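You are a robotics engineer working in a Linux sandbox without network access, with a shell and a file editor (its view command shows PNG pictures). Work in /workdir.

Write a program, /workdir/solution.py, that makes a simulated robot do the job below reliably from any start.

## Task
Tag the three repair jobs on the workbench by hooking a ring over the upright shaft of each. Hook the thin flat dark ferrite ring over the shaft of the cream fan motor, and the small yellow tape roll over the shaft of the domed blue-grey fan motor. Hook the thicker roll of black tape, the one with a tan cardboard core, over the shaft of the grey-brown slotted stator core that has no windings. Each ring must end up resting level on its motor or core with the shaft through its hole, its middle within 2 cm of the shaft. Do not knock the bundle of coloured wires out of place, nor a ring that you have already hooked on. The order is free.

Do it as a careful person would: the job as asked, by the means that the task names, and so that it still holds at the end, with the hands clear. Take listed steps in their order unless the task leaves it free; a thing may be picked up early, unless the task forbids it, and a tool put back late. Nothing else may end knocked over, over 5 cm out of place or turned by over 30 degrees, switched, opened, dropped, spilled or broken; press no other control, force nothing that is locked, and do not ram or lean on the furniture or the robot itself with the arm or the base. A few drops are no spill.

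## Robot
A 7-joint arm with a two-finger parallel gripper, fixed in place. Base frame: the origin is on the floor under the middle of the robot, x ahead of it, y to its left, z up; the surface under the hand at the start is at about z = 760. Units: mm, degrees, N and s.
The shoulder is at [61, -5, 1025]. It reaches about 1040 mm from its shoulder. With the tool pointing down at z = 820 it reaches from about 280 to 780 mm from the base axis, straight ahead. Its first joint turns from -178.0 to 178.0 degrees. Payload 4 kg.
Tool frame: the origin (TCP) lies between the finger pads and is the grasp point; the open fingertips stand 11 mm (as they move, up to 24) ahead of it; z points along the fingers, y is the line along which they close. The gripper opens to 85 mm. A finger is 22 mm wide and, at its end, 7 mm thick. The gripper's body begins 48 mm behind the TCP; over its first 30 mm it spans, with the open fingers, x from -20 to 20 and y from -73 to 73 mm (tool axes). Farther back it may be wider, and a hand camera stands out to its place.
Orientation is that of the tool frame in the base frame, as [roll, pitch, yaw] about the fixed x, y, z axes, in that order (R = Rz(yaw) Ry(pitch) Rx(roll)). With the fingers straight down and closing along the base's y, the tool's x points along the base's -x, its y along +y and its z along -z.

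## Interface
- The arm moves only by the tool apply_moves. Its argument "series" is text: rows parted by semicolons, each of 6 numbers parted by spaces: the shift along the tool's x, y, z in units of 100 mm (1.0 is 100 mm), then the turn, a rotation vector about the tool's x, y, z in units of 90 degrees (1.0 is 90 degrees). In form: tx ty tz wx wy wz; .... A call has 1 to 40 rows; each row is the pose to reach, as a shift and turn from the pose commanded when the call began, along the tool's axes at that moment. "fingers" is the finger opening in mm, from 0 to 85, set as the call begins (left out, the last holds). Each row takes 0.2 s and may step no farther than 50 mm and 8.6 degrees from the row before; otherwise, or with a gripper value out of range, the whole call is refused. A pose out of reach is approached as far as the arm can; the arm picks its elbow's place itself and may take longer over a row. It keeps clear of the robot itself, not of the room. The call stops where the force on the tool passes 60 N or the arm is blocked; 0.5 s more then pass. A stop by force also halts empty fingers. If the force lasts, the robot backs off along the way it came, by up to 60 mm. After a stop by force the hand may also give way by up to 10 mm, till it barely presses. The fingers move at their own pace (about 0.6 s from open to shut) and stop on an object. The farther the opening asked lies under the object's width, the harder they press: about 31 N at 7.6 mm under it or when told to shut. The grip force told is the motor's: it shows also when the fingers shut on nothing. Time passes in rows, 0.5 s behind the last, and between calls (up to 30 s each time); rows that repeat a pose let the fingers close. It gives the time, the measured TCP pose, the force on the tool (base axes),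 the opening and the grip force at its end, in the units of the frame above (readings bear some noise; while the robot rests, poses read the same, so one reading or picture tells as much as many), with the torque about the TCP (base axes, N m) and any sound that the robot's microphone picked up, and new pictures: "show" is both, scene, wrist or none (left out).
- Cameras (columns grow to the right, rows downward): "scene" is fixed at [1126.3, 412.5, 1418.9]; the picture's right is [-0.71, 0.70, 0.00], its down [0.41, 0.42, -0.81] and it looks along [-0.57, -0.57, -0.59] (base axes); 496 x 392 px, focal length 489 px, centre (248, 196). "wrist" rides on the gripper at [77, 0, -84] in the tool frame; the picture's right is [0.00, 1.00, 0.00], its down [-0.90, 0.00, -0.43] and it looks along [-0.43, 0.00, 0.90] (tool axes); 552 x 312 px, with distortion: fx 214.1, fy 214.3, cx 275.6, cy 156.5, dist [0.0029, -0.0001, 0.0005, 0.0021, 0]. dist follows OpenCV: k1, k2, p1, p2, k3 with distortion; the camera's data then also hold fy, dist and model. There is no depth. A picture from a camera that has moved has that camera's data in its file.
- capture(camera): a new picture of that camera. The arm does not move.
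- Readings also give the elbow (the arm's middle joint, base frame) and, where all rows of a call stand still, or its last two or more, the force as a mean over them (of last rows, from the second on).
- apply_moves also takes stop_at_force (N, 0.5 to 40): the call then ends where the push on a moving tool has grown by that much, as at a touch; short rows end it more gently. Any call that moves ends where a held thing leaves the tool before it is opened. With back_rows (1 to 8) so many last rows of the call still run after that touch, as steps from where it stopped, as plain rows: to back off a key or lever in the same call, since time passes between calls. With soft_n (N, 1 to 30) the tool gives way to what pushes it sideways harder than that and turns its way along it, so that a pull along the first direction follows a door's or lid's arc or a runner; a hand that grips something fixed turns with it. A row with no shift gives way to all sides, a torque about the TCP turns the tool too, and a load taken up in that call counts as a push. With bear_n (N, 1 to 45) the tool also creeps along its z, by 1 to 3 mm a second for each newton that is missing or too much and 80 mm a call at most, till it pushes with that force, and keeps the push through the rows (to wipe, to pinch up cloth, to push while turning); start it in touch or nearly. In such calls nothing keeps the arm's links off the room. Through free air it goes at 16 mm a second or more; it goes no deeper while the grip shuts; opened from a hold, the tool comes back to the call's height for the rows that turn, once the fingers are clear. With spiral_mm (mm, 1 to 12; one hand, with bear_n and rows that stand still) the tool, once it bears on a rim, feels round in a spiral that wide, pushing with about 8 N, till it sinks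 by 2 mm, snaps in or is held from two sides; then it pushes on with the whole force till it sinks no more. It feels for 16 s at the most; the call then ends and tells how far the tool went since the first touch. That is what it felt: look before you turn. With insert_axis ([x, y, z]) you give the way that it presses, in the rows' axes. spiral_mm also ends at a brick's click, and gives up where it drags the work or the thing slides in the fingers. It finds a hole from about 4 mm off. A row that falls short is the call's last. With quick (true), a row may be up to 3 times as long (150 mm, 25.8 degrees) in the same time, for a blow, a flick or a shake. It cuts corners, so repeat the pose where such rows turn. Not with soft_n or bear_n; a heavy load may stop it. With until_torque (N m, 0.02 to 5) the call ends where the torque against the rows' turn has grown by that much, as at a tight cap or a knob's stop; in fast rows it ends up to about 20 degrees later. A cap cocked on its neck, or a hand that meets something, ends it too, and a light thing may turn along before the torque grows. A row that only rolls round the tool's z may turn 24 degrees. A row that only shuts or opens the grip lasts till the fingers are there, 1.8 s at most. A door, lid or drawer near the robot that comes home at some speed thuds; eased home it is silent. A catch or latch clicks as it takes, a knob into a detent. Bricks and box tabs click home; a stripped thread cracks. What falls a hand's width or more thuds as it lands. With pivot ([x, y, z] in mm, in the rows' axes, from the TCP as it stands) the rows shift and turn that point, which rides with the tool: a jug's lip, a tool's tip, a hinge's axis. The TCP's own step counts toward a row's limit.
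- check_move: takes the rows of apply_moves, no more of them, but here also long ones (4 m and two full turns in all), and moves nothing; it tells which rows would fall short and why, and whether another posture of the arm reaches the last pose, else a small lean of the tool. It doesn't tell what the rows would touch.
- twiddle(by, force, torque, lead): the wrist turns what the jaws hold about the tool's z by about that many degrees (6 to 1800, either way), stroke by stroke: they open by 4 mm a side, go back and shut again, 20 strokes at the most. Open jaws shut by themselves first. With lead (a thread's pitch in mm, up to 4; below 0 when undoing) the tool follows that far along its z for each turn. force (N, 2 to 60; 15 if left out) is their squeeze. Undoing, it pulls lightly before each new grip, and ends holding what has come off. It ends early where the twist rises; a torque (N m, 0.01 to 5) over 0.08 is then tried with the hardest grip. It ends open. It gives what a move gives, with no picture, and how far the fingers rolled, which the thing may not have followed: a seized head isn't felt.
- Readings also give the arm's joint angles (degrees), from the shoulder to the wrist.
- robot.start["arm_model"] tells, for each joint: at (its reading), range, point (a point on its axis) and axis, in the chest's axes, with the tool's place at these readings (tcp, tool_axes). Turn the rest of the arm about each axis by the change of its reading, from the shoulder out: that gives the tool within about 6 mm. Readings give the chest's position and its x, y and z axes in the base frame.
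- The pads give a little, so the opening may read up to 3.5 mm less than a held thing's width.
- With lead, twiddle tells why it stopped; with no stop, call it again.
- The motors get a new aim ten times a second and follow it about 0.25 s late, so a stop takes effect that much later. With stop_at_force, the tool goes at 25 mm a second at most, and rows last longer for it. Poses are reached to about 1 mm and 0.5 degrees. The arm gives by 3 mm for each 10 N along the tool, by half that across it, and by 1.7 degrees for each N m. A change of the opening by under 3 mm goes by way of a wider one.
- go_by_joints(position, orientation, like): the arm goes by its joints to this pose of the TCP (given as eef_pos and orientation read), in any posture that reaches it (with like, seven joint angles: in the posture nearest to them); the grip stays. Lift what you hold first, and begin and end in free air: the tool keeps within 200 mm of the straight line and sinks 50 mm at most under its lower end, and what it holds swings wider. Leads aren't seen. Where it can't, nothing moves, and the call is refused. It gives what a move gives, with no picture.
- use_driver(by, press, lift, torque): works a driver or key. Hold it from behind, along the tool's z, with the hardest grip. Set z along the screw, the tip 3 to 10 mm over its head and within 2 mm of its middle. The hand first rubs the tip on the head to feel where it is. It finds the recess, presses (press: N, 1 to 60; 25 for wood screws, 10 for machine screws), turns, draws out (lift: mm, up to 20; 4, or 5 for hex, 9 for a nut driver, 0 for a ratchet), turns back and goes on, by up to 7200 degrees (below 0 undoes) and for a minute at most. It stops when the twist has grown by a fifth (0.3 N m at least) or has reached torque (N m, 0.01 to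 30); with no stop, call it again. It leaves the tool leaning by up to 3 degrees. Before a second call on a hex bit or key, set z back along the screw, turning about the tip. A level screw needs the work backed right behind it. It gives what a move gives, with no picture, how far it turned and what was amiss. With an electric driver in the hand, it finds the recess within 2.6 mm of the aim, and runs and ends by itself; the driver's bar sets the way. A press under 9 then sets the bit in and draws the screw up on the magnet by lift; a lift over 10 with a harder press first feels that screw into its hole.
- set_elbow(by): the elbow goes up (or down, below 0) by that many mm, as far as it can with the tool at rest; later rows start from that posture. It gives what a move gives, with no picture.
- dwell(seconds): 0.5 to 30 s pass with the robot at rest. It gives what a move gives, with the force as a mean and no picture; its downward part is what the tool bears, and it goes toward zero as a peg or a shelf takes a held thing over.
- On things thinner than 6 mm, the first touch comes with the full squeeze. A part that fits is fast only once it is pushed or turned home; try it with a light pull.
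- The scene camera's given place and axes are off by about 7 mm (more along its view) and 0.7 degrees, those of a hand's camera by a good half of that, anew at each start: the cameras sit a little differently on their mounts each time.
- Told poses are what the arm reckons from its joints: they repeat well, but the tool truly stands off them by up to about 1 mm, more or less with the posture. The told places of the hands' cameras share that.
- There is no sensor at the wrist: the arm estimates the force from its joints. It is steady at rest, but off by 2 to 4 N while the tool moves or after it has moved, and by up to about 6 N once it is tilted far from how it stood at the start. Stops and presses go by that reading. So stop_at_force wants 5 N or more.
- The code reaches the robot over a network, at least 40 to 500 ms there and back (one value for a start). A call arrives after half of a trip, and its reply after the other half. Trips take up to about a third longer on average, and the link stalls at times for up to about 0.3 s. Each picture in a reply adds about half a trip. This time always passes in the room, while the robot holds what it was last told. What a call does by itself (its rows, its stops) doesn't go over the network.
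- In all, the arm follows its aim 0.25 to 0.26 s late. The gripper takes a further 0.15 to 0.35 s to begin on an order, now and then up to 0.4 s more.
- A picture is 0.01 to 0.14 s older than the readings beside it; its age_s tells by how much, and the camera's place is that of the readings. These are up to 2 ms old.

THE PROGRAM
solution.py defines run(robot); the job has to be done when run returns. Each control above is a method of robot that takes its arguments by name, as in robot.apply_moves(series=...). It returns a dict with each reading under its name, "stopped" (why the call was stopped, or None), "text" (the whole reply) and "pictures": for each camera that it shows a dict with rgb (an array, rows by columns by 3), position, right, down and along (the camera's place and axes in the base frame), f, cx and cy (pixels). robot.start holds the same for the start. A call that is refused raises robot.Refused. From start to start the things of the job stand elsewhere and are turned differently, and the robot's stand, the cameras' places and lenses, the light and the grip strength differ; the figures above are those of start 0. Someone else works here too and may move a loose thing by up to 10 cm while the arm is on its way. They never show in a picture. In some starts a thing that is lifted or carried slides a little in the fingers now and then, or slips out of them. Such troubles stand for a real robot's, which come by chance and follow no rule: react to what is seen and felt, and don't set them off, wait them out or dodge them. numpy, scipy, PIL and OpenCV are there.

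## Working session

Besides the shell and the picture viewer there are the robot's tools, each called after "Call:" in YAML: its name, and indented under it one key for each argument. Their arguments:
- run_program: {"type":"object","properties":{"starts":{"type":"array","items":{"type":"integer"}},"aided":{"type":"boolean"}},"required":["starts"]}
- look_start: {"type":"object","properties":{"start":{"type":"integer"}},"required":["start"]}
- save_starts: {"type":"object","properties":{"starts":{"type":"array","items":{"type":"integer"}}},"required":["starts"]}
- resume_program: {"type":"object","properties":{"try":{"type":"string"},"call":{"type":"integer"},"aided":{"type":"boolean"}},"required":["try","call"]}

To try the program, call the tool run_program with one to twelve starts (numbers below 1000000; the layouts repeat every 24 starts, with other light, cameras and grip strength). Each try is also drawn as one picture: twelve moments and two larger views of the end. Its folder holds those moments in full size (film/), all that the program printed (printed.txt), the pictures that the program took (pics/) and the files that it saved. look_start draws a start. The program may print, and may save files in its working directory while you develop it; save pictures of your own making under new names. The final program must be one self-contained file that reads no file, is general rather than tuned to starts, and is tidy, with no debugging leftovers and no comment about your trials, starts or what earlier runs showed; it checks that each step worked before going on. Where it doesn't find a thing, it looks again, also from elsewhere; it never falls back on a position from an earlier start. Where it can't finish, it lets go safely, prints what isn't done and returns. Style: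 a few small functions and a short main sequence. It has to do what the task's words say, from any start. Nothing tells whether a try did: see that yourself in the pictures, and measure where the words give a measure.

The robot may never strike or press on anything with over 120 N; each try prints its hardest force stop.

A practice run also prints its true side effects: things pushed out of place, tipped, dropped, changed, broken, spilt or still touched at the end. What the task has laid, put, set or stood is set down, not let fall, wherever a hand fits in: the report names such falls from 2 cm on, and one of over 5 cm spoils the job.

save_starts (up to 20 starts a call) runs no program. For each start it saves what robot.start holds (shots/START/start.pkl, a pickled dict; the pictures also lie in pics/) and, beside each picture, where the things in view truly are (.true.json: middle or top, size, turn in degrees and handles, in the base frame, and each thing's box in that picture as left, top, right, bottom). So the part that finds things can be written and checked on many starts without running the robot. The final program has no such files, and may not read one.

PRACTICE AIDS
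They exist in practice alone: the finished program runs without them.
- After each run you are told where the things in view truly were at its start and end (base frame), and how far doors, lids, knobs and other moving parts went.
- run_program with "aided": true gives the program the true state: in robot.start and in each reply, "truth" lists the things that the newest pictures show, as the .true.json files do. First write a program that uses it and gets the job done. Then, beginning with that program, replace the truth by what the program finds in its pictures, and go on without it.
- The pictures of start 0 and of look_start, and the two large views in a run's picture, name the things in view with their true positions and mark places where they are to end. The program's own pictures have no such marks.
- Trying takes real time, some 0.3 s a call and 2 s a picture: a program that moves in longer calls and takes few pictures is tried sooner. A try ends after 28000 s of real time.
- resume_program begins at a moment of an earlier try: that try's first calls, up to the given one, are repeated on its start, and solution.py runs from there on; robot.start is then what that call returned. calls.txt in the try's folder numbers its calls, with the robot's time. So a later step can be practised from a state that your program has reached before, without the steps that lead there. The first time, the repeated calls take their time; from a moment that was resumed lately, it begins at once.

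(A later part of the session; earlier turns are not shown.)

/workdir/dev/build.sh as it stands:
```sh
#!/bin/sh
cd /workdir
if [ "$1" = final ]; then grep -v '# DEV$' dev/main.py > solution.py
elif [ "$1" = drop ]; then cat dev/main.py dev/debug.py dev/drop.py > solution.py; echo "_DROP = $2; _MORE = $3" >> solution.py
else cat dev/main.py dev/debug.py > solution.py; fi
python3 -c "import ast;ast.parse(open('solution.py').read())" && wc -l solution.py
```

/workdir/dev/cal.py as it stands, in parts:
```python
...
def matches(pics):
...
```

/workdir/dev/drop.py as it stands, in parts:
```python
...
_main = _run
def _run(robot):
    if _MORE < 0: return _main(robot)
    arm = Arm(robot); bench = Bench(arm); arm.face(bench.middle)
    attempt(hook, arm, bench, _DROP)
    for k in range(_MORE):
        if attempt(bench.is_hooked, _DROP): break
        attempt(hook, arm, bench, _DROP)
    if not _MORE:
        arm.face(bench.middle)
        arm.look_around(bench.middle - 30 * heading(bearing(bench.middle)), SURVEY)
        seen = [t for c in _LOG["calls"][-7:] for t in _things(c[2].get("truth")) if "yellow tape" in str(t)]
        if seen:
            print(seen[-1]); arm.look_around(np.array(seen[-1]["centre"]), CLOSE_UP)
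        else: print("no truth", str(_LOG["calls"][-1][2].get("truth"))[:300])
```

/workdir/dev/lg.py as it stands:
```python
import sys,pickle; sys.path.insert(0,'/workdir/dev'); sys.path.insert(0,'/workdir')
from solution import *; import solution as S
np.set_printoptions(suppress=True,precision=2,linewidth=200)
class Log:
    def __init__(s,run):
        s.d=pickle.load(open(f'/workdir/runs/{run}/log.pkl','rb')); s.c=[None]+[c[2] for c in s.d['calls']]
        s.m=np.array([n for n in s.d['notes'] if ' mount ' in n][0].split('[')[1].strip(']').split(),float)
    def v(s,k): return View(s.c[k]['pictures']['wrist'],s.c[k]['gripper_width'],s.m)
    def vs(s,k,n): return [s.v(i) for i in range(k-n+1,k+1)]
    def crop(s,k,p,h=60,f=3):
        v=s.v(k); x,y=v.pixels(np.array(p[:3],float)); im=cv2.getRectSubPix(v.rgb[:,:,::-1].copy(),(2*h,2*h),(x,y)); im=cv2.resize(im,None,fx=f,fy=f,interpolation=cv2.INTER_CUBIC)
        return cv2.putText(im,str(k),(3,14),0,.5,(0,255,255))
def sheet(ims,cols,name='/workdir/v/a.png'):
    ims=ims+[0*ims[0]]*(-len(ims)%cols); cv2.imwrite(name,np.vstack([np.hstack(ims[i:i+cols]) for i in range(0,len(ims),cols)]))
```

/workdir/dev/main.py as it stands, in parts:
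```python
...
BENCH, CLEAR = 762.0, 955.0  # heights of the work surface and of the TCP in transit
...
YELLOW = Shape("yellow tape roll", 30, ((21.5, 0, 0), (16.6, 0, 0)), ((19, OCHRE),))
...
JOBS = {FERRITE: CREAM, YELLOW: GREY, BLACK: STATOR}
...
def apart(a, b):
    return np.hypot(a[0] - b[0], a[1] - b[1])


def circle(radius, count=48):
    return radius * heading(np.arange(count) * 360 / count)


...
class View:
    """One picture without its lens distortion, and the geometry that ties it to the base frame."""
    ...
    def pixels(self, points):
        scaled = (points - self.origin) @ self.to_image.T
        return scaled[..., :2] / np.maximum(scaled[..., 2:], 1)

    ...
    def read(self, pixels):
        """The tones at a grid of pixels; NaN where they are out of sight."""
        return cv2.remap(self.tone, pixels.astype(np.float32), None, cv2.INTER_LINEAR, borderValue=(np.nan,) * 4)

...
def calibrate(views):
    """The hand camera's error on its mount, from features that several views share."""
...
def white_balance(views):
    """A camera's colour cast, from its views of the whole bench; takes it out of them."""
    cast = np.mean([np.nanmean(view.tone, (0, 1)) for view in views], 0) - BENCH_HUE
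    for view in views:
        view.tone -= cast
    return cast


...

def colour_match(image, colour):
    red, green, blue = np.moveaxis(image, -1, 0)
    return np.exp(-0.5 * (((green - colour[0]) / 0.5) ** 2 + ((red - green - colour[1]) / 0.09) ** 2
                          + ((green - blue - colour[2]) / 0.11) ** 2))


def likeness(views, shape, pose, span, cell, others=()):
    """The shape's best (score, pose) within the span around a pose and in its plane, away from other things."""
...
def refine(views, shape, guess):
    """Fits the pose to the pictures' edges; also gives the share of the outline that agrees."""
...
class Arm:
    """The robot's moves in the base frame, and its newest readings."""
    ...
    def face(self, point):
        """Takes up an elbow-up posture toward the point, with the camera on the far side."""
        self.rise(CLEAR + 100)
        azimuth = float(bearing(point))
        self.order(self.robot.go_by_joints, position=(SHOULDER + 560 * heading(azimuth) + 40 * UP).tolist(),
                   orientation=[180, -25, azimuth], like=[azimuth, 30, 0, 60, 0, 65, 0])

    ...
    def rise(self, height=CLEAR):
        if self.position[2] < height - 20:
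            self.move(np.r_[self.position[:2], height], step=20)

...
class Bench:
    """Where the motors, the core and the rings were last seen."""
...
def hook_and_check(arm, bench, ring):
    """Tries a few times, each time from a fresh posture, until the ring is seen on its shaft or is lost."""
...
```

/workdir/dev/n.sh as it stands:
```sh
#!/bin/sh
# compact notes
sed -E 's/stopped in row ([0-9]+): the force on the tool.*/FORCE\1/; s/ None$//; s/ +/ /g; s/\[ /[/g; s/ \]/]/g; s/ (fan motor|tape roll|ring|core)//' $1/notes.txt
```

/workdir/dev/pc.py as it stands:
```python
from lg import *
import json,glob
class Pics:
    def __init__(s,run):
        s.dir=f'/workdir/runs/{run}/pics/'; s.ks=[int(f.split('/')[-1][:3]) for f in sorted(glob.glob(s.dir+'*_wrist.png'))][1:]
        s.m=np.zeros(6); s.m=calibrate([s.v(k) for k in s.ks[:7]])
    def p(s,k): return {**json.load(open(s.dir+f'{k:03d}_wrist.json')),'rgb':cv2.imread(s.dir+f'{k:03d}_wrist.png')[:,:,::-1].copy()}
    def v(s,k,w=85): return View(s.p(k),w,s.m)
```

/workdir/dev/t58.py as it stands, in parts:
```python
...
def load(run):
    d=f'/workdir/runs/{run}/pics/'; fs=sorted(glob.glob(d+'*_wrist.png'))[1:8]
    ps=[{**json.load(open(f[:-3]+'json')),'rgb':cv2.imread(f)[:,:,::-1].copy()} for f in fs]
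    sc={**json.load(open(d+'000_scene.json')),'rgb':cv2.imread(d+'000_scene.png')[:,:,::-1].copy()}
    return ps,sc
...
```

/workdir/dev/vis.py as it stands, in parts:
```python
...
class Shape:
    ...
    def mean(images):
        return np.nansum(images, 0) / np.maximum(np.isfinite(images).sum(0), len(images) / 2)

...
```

Call:
resume_program:
  try: "027_start5"
  call: 43

```text
start 5: the program ran to its end; ended at 1095 s after 340 calls; force stops 0; side effects: tape roll tipped; picture: runs/028_start5/film.png
truly, at the start (base frame, mm): ferrite ring middle [755.0, 291.0, 767.0], turned 90.0 degrees; cream fan motor middle [778.0, 3.0, 809.0], turned 90.0 degrees; yellow tape roll middle [860.0, 236.0, 788.0], turned 90.0 degrees; grey fan motor middle [752.0, 169.0, 809.0], turned 90.0 degrees; insulating tape middle [600.0, 234.0, 773.0], turned 98.0 degrees; bare stator core middle [590.0, 350.0, 830.0], turned 90.0 degrees; lead wire bundle middle [798.0, 88.0, 816.0], turned 18.0 degrees; wooden stator holder middle [590.0, 350.0, 788.0], turned 90.0 degrees; grey motor cover middle [603.0, 5.0, 778.0], turned 90.0 degrees; grey motor shaft middle [760.0, 154.0, 870.0], turned to 0.1 degrees (shut 0.0, open 360.0); cardboard sheet middle [661.0, 73.0, 762.0], turned 90.0 degrees; blue screw tray middle [505.0, 535.0, 771.0], turned 90.0 degrees
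truly, at the end (base frame, mm): ferrite ring middle [778.0, 3.0, 869.0], turned 12.0 degrees; cream fan motor middle [778.0, 3.0, 809.0], turned 90.0 degrees; grey fan motor middle [752.0, 169.0, 809.0], turned 90.0 degrees; insulating tape middle [589.0, 350.0, 857.0], turned 87.0 degrees; bare stator core middle [590.0, 350.0, 830.0], turned 90.0 degrees; lead wire bundle middle [798.0, 88.0, 816.0], turned 18.0 degrees; cream motor shaft middle [778.0, 3.0, 868.0], turned to 0.6 degrees (shut 0.0, open 360.0); grey motor shaft middle [760.0, 154.0, 870.0], turned to 0.2 degrees (shut 0.0, open 360.0); grey motor cover middle [603.0, 5.0, 778.0], turned 90.0 degrees; white polybag middle [678.0, -150.0, 770.0], its own corners [[739.0, -184.0, 763.0], [725.0, -83.0, 773.0], [609.0, -100.0, 773.0], [636.0, -221.0, 770.0]], 81% lying open; cardboard sheet middle [661.0, 73.0, 762.0], turned 90.0 degrees; trade card middle [863.0, -1.0, 760.0], turned 174.0 degrees; green motor cover middle [575.0, -125.0, 778.0], turned 90.0 degrees; taped mixer shell middle [970.0, -1.0, 805.0], turned 90.0 degrees; insulating film offcut middle [830.0, 139.0, 760.0], turned 90.0 degrees; red wire stripper middle [941.0, 80.0, 765.0], turned 38.0 degrees
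truly, parts that move: grey motor shaft turns from 0 (shut) to 360 (open) degrees: 0.1 at the start, 0.1 to 0.2 on the way, 0.2 at the end; cream motor shaft turns from 0 (shut) to 360 (open) degrees: -0 at the start, -0 to 0.6 on the way, 0.6 at the end; green long-nose pliers handle turns from 2 (shut) to -22 (open) degrees: -0 at the start, -0 to 1 on the way, 1 at the end; paper press lever turns from 0 (shut) to 31 (open) degrees: -0 at the start, -0 to -0 on the way, -0 at the end; red wire stripper handle turns from 10 (shut) to -14 (open) degrees: 0 at the start, 0 to 0 on the way, 0 at the end; fan stand spindle turns from 0 (shut) to 360 (open) degrees: -0 at the start, -0 to -0 on the way, -0 at the end; test board switch turns from 0 (shut) to 44 (open) degrees: -0 at the start, -0 to -0 on the way, -0 at the end
Setback: the fingers met something over the ferrite ring
Setback: the yellow tape roll is nowhere to be seen
Setback: the yellow tape roll has moved
Setback: the yellow tape roll is nowhere to be seen
Setback: the yellow tape roll does not lie on its side on the bench
Setback: the yellow tape roll is nowhere to be seen
Setback: the yellow tape roll does not lie on its side on the bench
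Setback: the yellow tape roll is nowhere to be seen
Setback: the yellow tape roll does not lie on its side on the bench
Not done: the yellow tape roll is not on the blue-grey fan motor.
```

```bash
cd /workdir; sh dev/n.sh runs/028_start5 | awk '/votes/{f=1} f' | cut -c1-170 | head -60
```

```text
#109 votes 6.01 [870.2 208.81 783.5]
#114 bare [475.5 110.74 762.] 16373. 1130.
#119 bare [412.57 246.17 762.] 15622. 0.
#124 tipped [865.64 201.03 791.22 -2.46 33.09] 0.03
#124 turnover 2.26 25.46 [860.94 203.18 811.06]
#125 at [860.9 203.5 955.8] [168.9 -25.2 22.7] F [-1.1 0.1 -0.9] w 52.8 0.1
#127 at [861.4 203. 820.7] [168.9 -25.1 23.] F [-0.9 1.8 -0.9] w 52.8 0.
#128 at [861.5 203.1 811.5] [168.9 -25.2 23.] F [-0.3 0.8 -1.3] w 52.8 0.
#129 at [861.6 203.1 812.] [168.9 -25.2 23.] F [0.1 0.5 0.4] w 43.6 35.6
#133 at [403.1 260.1 796.3] [-179.9 35.2 125.] F [0.6 0.6 0.5] w 43.6 36. FORCE15
#134 at [403.1 260. 796.3] [-179.9 35.2 125.] F [0.5 0.5 0.4] w 52.8 0.1
#142 find blue-grey 0.55 0.84 [750.53 167.61 814.58 -0. 0.01]
#142 beside 1105. [-10.34 20.01]
#142 placings [[10. 2.04 -46.08 10.] [15. 4.95 -56.08 15.] [20. 6.11 -61.08 20.] [25. 7.16 -61.08 25.] [30. 7.39 -61.08 30.] [35. 7.31 -66.08 35.] [40. 7.18 -66.08 40.]]
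#147 find yellow 0.1 0.99 [400.12 255.28 790.26 0.01 -0.]
#147 grip 8.85 36.89 30. [7.39 -61.08 30.]
#148 at [396.6 252.5 955.1] [-179.9 -30. 36.9] F [0.6 0.9 -0.8] w 52.8 0.1
#156 find blue-grey 0.55 0.83 [750.61 167.59 814.48 -0.01 0.02]
#156 beside 1313. [-6.28 20.6]
#156 placings [[10. 1.46 -46.08 10.] [15. 5.25 -56.08 15.] [20. 7.68 -61.08 20.] [25. 7.66 -61.08 25.] [30. 7.54 -61.08 30.] [35. 7.48 -66.08 35.] [40. 7.36 -66.08 40.]]
#161 find yellow 0.1 0.16 [520.33 289.62 791.5 -0.01 0.01]
#161 find yellow 0.16 0.3 [526.06 241.45 873.5 0.01 0.06]
#161 find yellow 0.12 0.29 [515.02 240.47 883.71 23.81 -0.02]
#161 find yellow 0.11 0.35 [533.88 239.61 869.38 11.96 18.61]
#161 find yellow 0.13 0.32 [531.66 239.47 864.57 -12.04 20.83]
#161 find yellow 0.15 0.23 [511.94 239.67 893.15 -23.98 -0.08]
#161 find yellow 0.11 0.24 [529.9 294.72 767.41 -12. -20.78]
#161 find yellow 0.12 0.25 [529.99 292.75 767.37 12. -20.78]
#161 find yellow 0.1 0.19 [506.78 280.67 819.93 47.99 -0.01]
#161 find yellow 0.1 0.22 [512.4 286.24 806.95 41.53 23.93]
#161 find yellow 0.09 0.21 [554.98 271.31 801.28 0.01 47.77]
#161 find yellow 0.12 0.27 [525.72 370.78 761.85 -24. 35.21]
#161 find yellow 0.1 0.28 [515.37 240.64 889.13 -48.07 -0.01]
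#161 find yellow 0.12 0.22 [528.63 295.24 771.2 -41.55 -24.03]
#161 find yellow 0.12 0.21 [525.12 290.22 776.57 -23.98 -41.55]
#161 find yellow 0.16 0.34 [545.52 232.78 838.05 0.06 -48.02]
#161 find yellow 0.11 0.21 [526.41 292.37 774.04 23.98 -41.56]
#161 find yellow 0.12 0.23 [530.99 295.51 764.89 41.55 -24.01]
#161 find yellow 0.1 0.17 [511.99 285.09 809.63 65.99 -0.01]
#161 find yellow 0.11 0.22 [512.54 288.97 802.29 57.13 33.]
#161 find yellow 0.11 0.23 [521.57 318.47 767.16 33.57 57.06]
#161 find yellow 0.09 0.17 [539.8 270.98 810.63 -0.08 66.05]
#161 find yellow 0.13 0.23 [569.08 280.15 778.94 -33.01 57.32]
#161 find yellow 0.08 0.13 [501.03 129.33 837.85 -57.21 32.95]
#161 find yellow 0.09 0.14 [517.47 105.09 803.72 -65.98 -0.01]
#161 find yellow 0.13 0.22 [519.72 292.31 793.04 -57.14 -32.99]
#161 find yellow 0.14 0.29 [528.28 232.24 872.56 -33. -57.26]
#161 find yellow 0.16 0.34 [529.95 238.48 863.31 0.01 -66.02]
#161 find yellow 0.13 0.34 [531.42 242.72 867.88 32.94 -57.17]
#161 find yellow 0.11 0.22 [531.14 300.77 763.44 57.16 -33.]
#168 find yellow 0.09 0.22 [778.24 309.84 779.48 -0.01 0.]
#168 find yellow 0.13 0.39 [803.01 57.92 817.39 -0.04 0.01]
#175 find yellow 0.11 0.27 [633.55 541.91 799.59 0.04 0.01]
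#175 find yellow 0.12 0.27 [641.93 312.86 908.27 -0. 0.01]
#182 find yellow 0.11 0.26 [784.42 298.44 784.45 0.06 0.01]
#182 find yellow 0.11 0.25 [633.5 141.74 870.73 0.04 -0.]
#189 find yellow 0.16 0.54 [736.07 338.68 788.48 -0.33 0.05]
#189 find yellow 0.16 0.54 [736.07 338.68 788.48 -0.33 0.05]
#191 find blue-grey 0.55 0.83 [750.79 167.41 814.55 -0.01 0.02]
#200 votes 0.91 [402.2 250.81 783.5]
```

View /workdir/runs/028_start5/film.png

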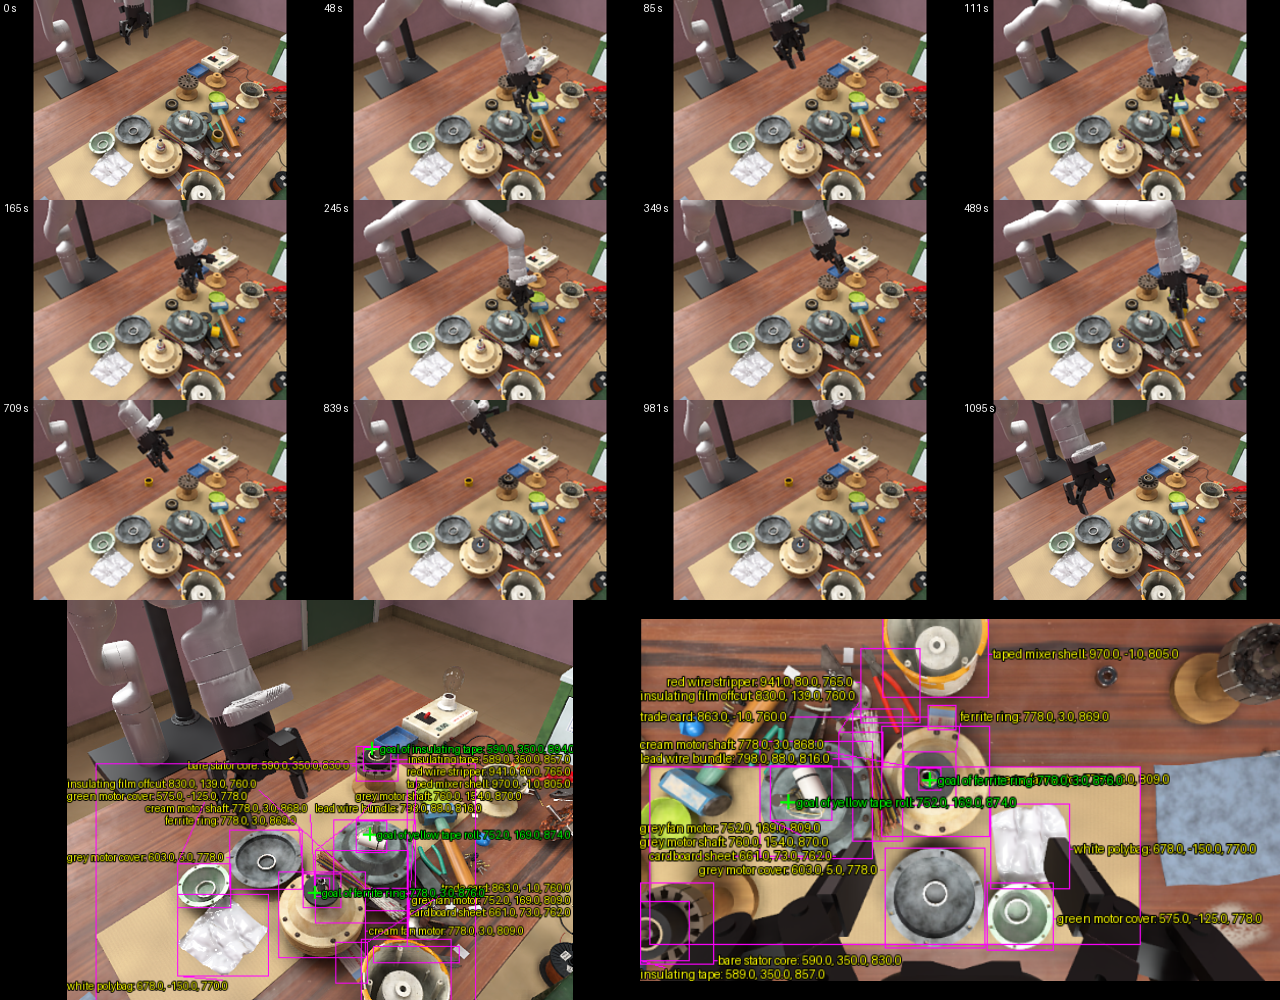

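```bash
cd /workdir/dev; cat > t68.py <<'E'
from pc import *
L=Log('028_start5'); cast=np.array([n for n in L.d['notes'] if ' cast ' in n][0].split('[')[1].strip(']').split(),float)
p=np.array([400.12,255.28,790.26,0,0])
ims=[L.crop(k,p,40,3) for k in (143,144,146,147,149)]
for k in (143,149):
    v=L.v(k); v.tone-=cast; t=v.read(v.pixels(p[:3]+circle(19))[None])[0]; t=np.nanmedian(t,0); print(t[1],t[0]-t[1],t[1]-t[2], likeness([v],YELLOW,p,10,2.0)[0], v.rgb.mean())
L2=Log('027_start5'); q=np.array([860,236,802.,0,0]); ks=[k for k in range(12,22) if L2.c[k].get('pictures')][-5:]
ims+=[L2.crop(k,q,40,3) for k in ks]
sheet(ims,5)
E
python3 t68.py
```

```text
0.41701737 0.17219958 0.8729185 0.08805280760506906 99.47692927040754
0.30330932 0.20111716 1.3713869 0.07105074096854803 99.43879288987985
```

View /workdir/v/a.png

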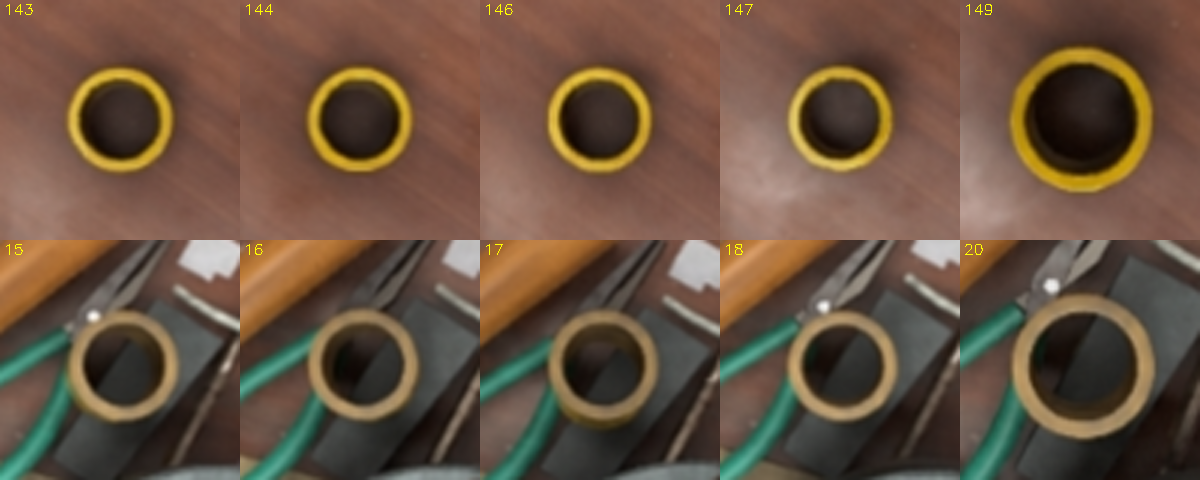

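```bash
cd /workdir; python3 - <<'E'
p='dev/main.py'; s=open(p).read()
def rep(a,b):
    global s
    assert s.count(a)==1,(a,s.count(a)); s=s.replace(a,b)
rep('''def colour_match(image, colour):
''','''def colour_match(image, colour):
    """How like the colour each pixel is; all deep yellows count as one, so that either face of that roll matches."""
''')
rep("+ ((green - blue - colour[2]) / 0.11) ** 2))","+ ((np.minimum(green - blue, 0.38) - colour[2]) / 0.11) ** 2))")
open(p,'w').write(s)
p='dev/build.sh'; s=open(p).read()
s=s.replace('else cat','''elif [ "$1" = only ]; then cat dev/main.py dev/debug.py dev/only.py > solution.py; echo "_ONLY = [$2]" >> solution.py
else cat''')
open(p,'w').write(s)
open('dev/only.py','w').write('''
def _run(robot):
    arm = Arm(robot); bench = Bench(arm); arm.face(bench.middle)
    for ring in _ONLY: hook_and_check(arm, bench, ring)
    arm.rise(CLEAR + 100)
''')
E
grep -v '# DEV$' dev/main.py > /tmp/new/sol17.py; sh dev/build.sh only YELLOW; cd dev; cat > t69.py <<'E'
from t58 import *
def one(run):
    ps,sc=load(run)
    vs=[N.View(p,85) for p in ps]; N.calibrate(vs); cast=N.white_balance(vs)
    class A: reply={'pictures':{'scene':sc}}
    c=N.Bench(A).middle; pl={}; o=[]
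    for sh in N.SEARCH_ORDER:
        near=np.r_[c[:2],N.BENCH+sh.height,0,0]; oth=[] if sh.shaft else list(pl.values())
        def best(oth):
            sc_,gs=max([N.likeness(vs,sh,near+np.r_[r*N.UP,0,0],350,2.0,oth) for r in ((0,) if sh.shaft else (0,9))],key=lambda a:a[0]); return sc_,*N.refine(vs,sh,gs)
        a=best(oth); pl[sh]=a[2]; b=best(oth+[a[2]]); o.append((a[0],a[1],b[0],b[1],a[0]/b[0]))
    return np.array(o), N.apart(c,np.median([pl[p] for p in N.JOBS.values()],0))
if __name__=='__main__':
    runs=sorted(r.split('/')[-1] for r in glob.glob('/workdir/runs/02[56]_*'))
    with Pool(2) as p: R=p.map(one,runs)
    A=np.array([r[0] for r in R]); print([s.name for s in N.SEARCH_ORDER]); print('min',A.min(0)); print('max',A.max(0)); print(np.array([r[1] for r in R]).round())
E
time python3 t69.py
```

```text
923 solution.py
['black tape roll', 'yellow tape roll', 'ferrite ring', 'cream fan motor', 'blue-grey fan motor', 'stator core']
min [[0.59 0.93 0.09 0.27 4.87]
 [0.25 0.84 0.08 0.19 1.58]
 [0.4  0.79 0.15 0.39 2.59]
 [0.15 0.65 0.05 0.15 1.65]
 [0.41 0.78 0.12 0.29 2.34]
 [0.16 0.74 0.07 0.27 1.5 ]]
max [[0.74 1.   0.13 0.69 8.1 ]
 [0.76 1.   0.16 0.45 9.39]
 [0.63 0.98 0.18 0.49 3.83]
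 [0.33 0.78 0.1  0.47 5.3 ]
 [0.55 0.84 0.18 0.37 4.47]
 [0.47 0.93 0.17 0.79 5.47]]
[  9.   8.   4.  20.  19.   9.  18.   3.   6.  19.  18.   9.  12.  11.  15.   3.   4.  11.   9.   5. 181. 191.  12.  18.]
real	2m30.641s
user	4m39.625s
sys	0m14.707s
```

Call:
resume_program:
  try: "028_start5"
  call: 179

```text
start 5: the program ran to its end; ended at 598 s after 37 calls; force stops 0; side effects: tape roll tipped; picture: runs/029_start5/film.png
truly, at the start (base frame, mm): ferrite ring middle [755.0, 291.0, 767.0], turned 90.0 degrees; cream fan motor middle [778.0, 3.0, 809.0], turned 90.0 degrees; yellow tape roll middle [860.0, 236.0, 788.0], turned 90.0 degrees; grey fan motor middle [752.0, 169.0, 809.0], turned 90.0 degrees; insulating tape middle [600.0, 234.0, 773.0], turned 98.0 degrees; bare stator core middle [590.0, 350.0, 830.0], turned 90.0 degrees; lead wire bundle middle [798.0, 88.0, 816.0], turned 18.0 degrees; wooden stator holder middle [590.0, 350.0, 788.0], turned 90.0 degrees; grey motor cover middle [603.0, 5.0, 778.0], turned 90.0 degrees; grey motor shaft middle [760.0, 154.0, 870.0], turned to 0.1 degrees (shut 0.0, open 360.0); cardboard sheet middle [661.0, 73.0, 762.0], turned 90.0 degrees; blue screw tray middle [505.0, 535.0, 771.0], turned 90.0 degrees
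truly, at the end (base frame, mm): ferrite ring middle [778.0, 3.0, 869.0], turned 12.0 degrees; cream fan motor middle [778.0, 3.0, 809.0], turned 90.0 degrees; yellow tape roll middle [750.0, 173.0, 871.0], turned 70.0 degrees; grey fan motor middle [752.0, 169.0, 809.0], turned 90.0 degrees; insulating tape middle [600.0, 234.0, 773.0], turned 98.0 degrees; bare stator core middle [590.0, 350.0, 830.0], turned 90.0 degrees; lead wire bundle middle [799.0, 88.0, 816.0], turned 19.0 degrees; grey motor shaft middle [760.0, 154.0, 870.0], turned to -1.1 degrees (shut 0.0, open 360.0); cream motor shaft middle [778.0, 3.0, 868.0], turned to 0.6 degrees (shut 0.0, open 360.0); cardboard sheet middle [661.0, 73.0, 762.0], turned 90.0 degrees; insulating film offcut middle [830.0, 139.0, 760.0], turned 90.0 degrees; grey motor cover middle [603.0, 5.0, 778.0], turned 90.0 degrees; steel punch middle [856.0, 192.0, 765.0], turned 168.0 degrees; paper scrap middle [869.0, 165.0, 760.0], turned 40.0 degrees; grey oilstone middle [852.0, 222.0, 766.0], turned 175.0 degrees; paper press lever middle [944.0, 150.0, 813.0], turned to -0.0 degrees (shut 0.0, open 31.0)
truly, parts that move: grey motor shaft turns from 0 (shut) to 360 (open) degrees: 0.1 at the start, -1.1 to 0.2 on the way, -1.1 at the end; green long-nose pliers handle turns from 2 (shut) to -22 (open) degrees: -0 at the start, -0 to 1 on the way, 1 at the end; paper press lever turns from 0 (shut) to 31 (open) degrees: -0 at the start, -0 to -0 on the way, -0 at the end; cream motor shaft turns from 0 (shut) to 360 (open) degrees: -0 at the start, -0 to 0.6 on the way, 0.6 at the end; red wire stripper handle turns from 10 (shut) to -14 (open) degrees: 0 at the start, 0 to 0 on the way, 0 at the end; fan stand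 spindle turns from 0 (shut) to 360 (open) degrees: -0 at the start, -0 to -0 on the way, -0 at the end
```

```bash
cd /workdir && ls dev runs | head -150 && wc -l dev/main.py dev/final_v17.py && cat dev/build.sh
```

```text
dev:
base.py
build.sh
c004.npy
cal.py
clr.py
collect_old.py
data.py
debug.py
drop.py
ev.py
final_v15.py
final_v16.py
final_v17.py
gv.py
hm.py
lean.py
lg.py
main.py
main_v12.py
main_v13.py
main_v14.py
main_v15.py
main_v16.py
main_v17.py
mont.py
n.sh
only.py
pc.py
pr.sh
rp.py
rz.py
s.sh
t1.py
t10.py
t11.py
t12.py
t13.py
t14.py
t15.py
t16.py
t17.py
t18.py
t19.py
t2.py
t20.py
t21.py
t22.py
t23.py
t3.py
t4.py
t5.py
t55.py
t56.py
t57.py
t58.py
t59.py
t6.py
t60.py
t61.py
t62.py
t63.py
t64.py
t65.py
t66.py
t67.py
t68.py
t69.py
t7.py
t8.py
t9.py
tip.py
vis.py

runs:
003_start14
004_start0
005_start0
006_start14
007_start1
007_start13
007_start14
007_start2
007_start23
007_start3
007_start4
007_start5
008_start0
008_start23
009_start1
009_start14
009_start23
009_start5
010_start0
011_start10
011_start13
011_start14
011_start16
011_start23
011_start6
011_start7
011_start8
012_start11
012_start12
012_start15
012_start17
012_start18
012_start19
012_start20
012_start21
012_start22
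012_start28
012_start38
012_start9
013_start24
013_start25
013_start27
013_start29
013_start30
013_start31
013_start32
013_start33
014_start30
014_start31
014_start33
014_start34
015_start1
015_start14
015_start18
015_start22
015_start5
015_start9
016_start5
016_start9
017_start5
018_start9
019_start10
019_start13
019_start16
019_start2
019_start3
019_start7
020_start31
021_start33
022_start33
023_start33
024_start40
024_start41
024_start42
024_start43
  883 dev/main.py
  769 dev/final_v17.py
 1652 total
#!/bin/sh
cd /workdir
if [ "$1" = final ]; then grep -v '# DEV$' dev/main.py > solution.py
elif [ "$1" = drop ]; then cat dev/main.py dev/debug.py dev/drop.py > solution.py; echo "_DROP = $2; _MORE = $3" >> solution.py
elif [ "$1" = only ]; then cat dev/main.py dev/debug.py dev/only.py > solution.py; echo "_ONLY = [$2]" >> solution.py
else cat dev/main.py dev/debug.py > solution.py; fi
python3 -c "import ast;ast.parse(open('solution.py').read())" && wc -l solution.py
```

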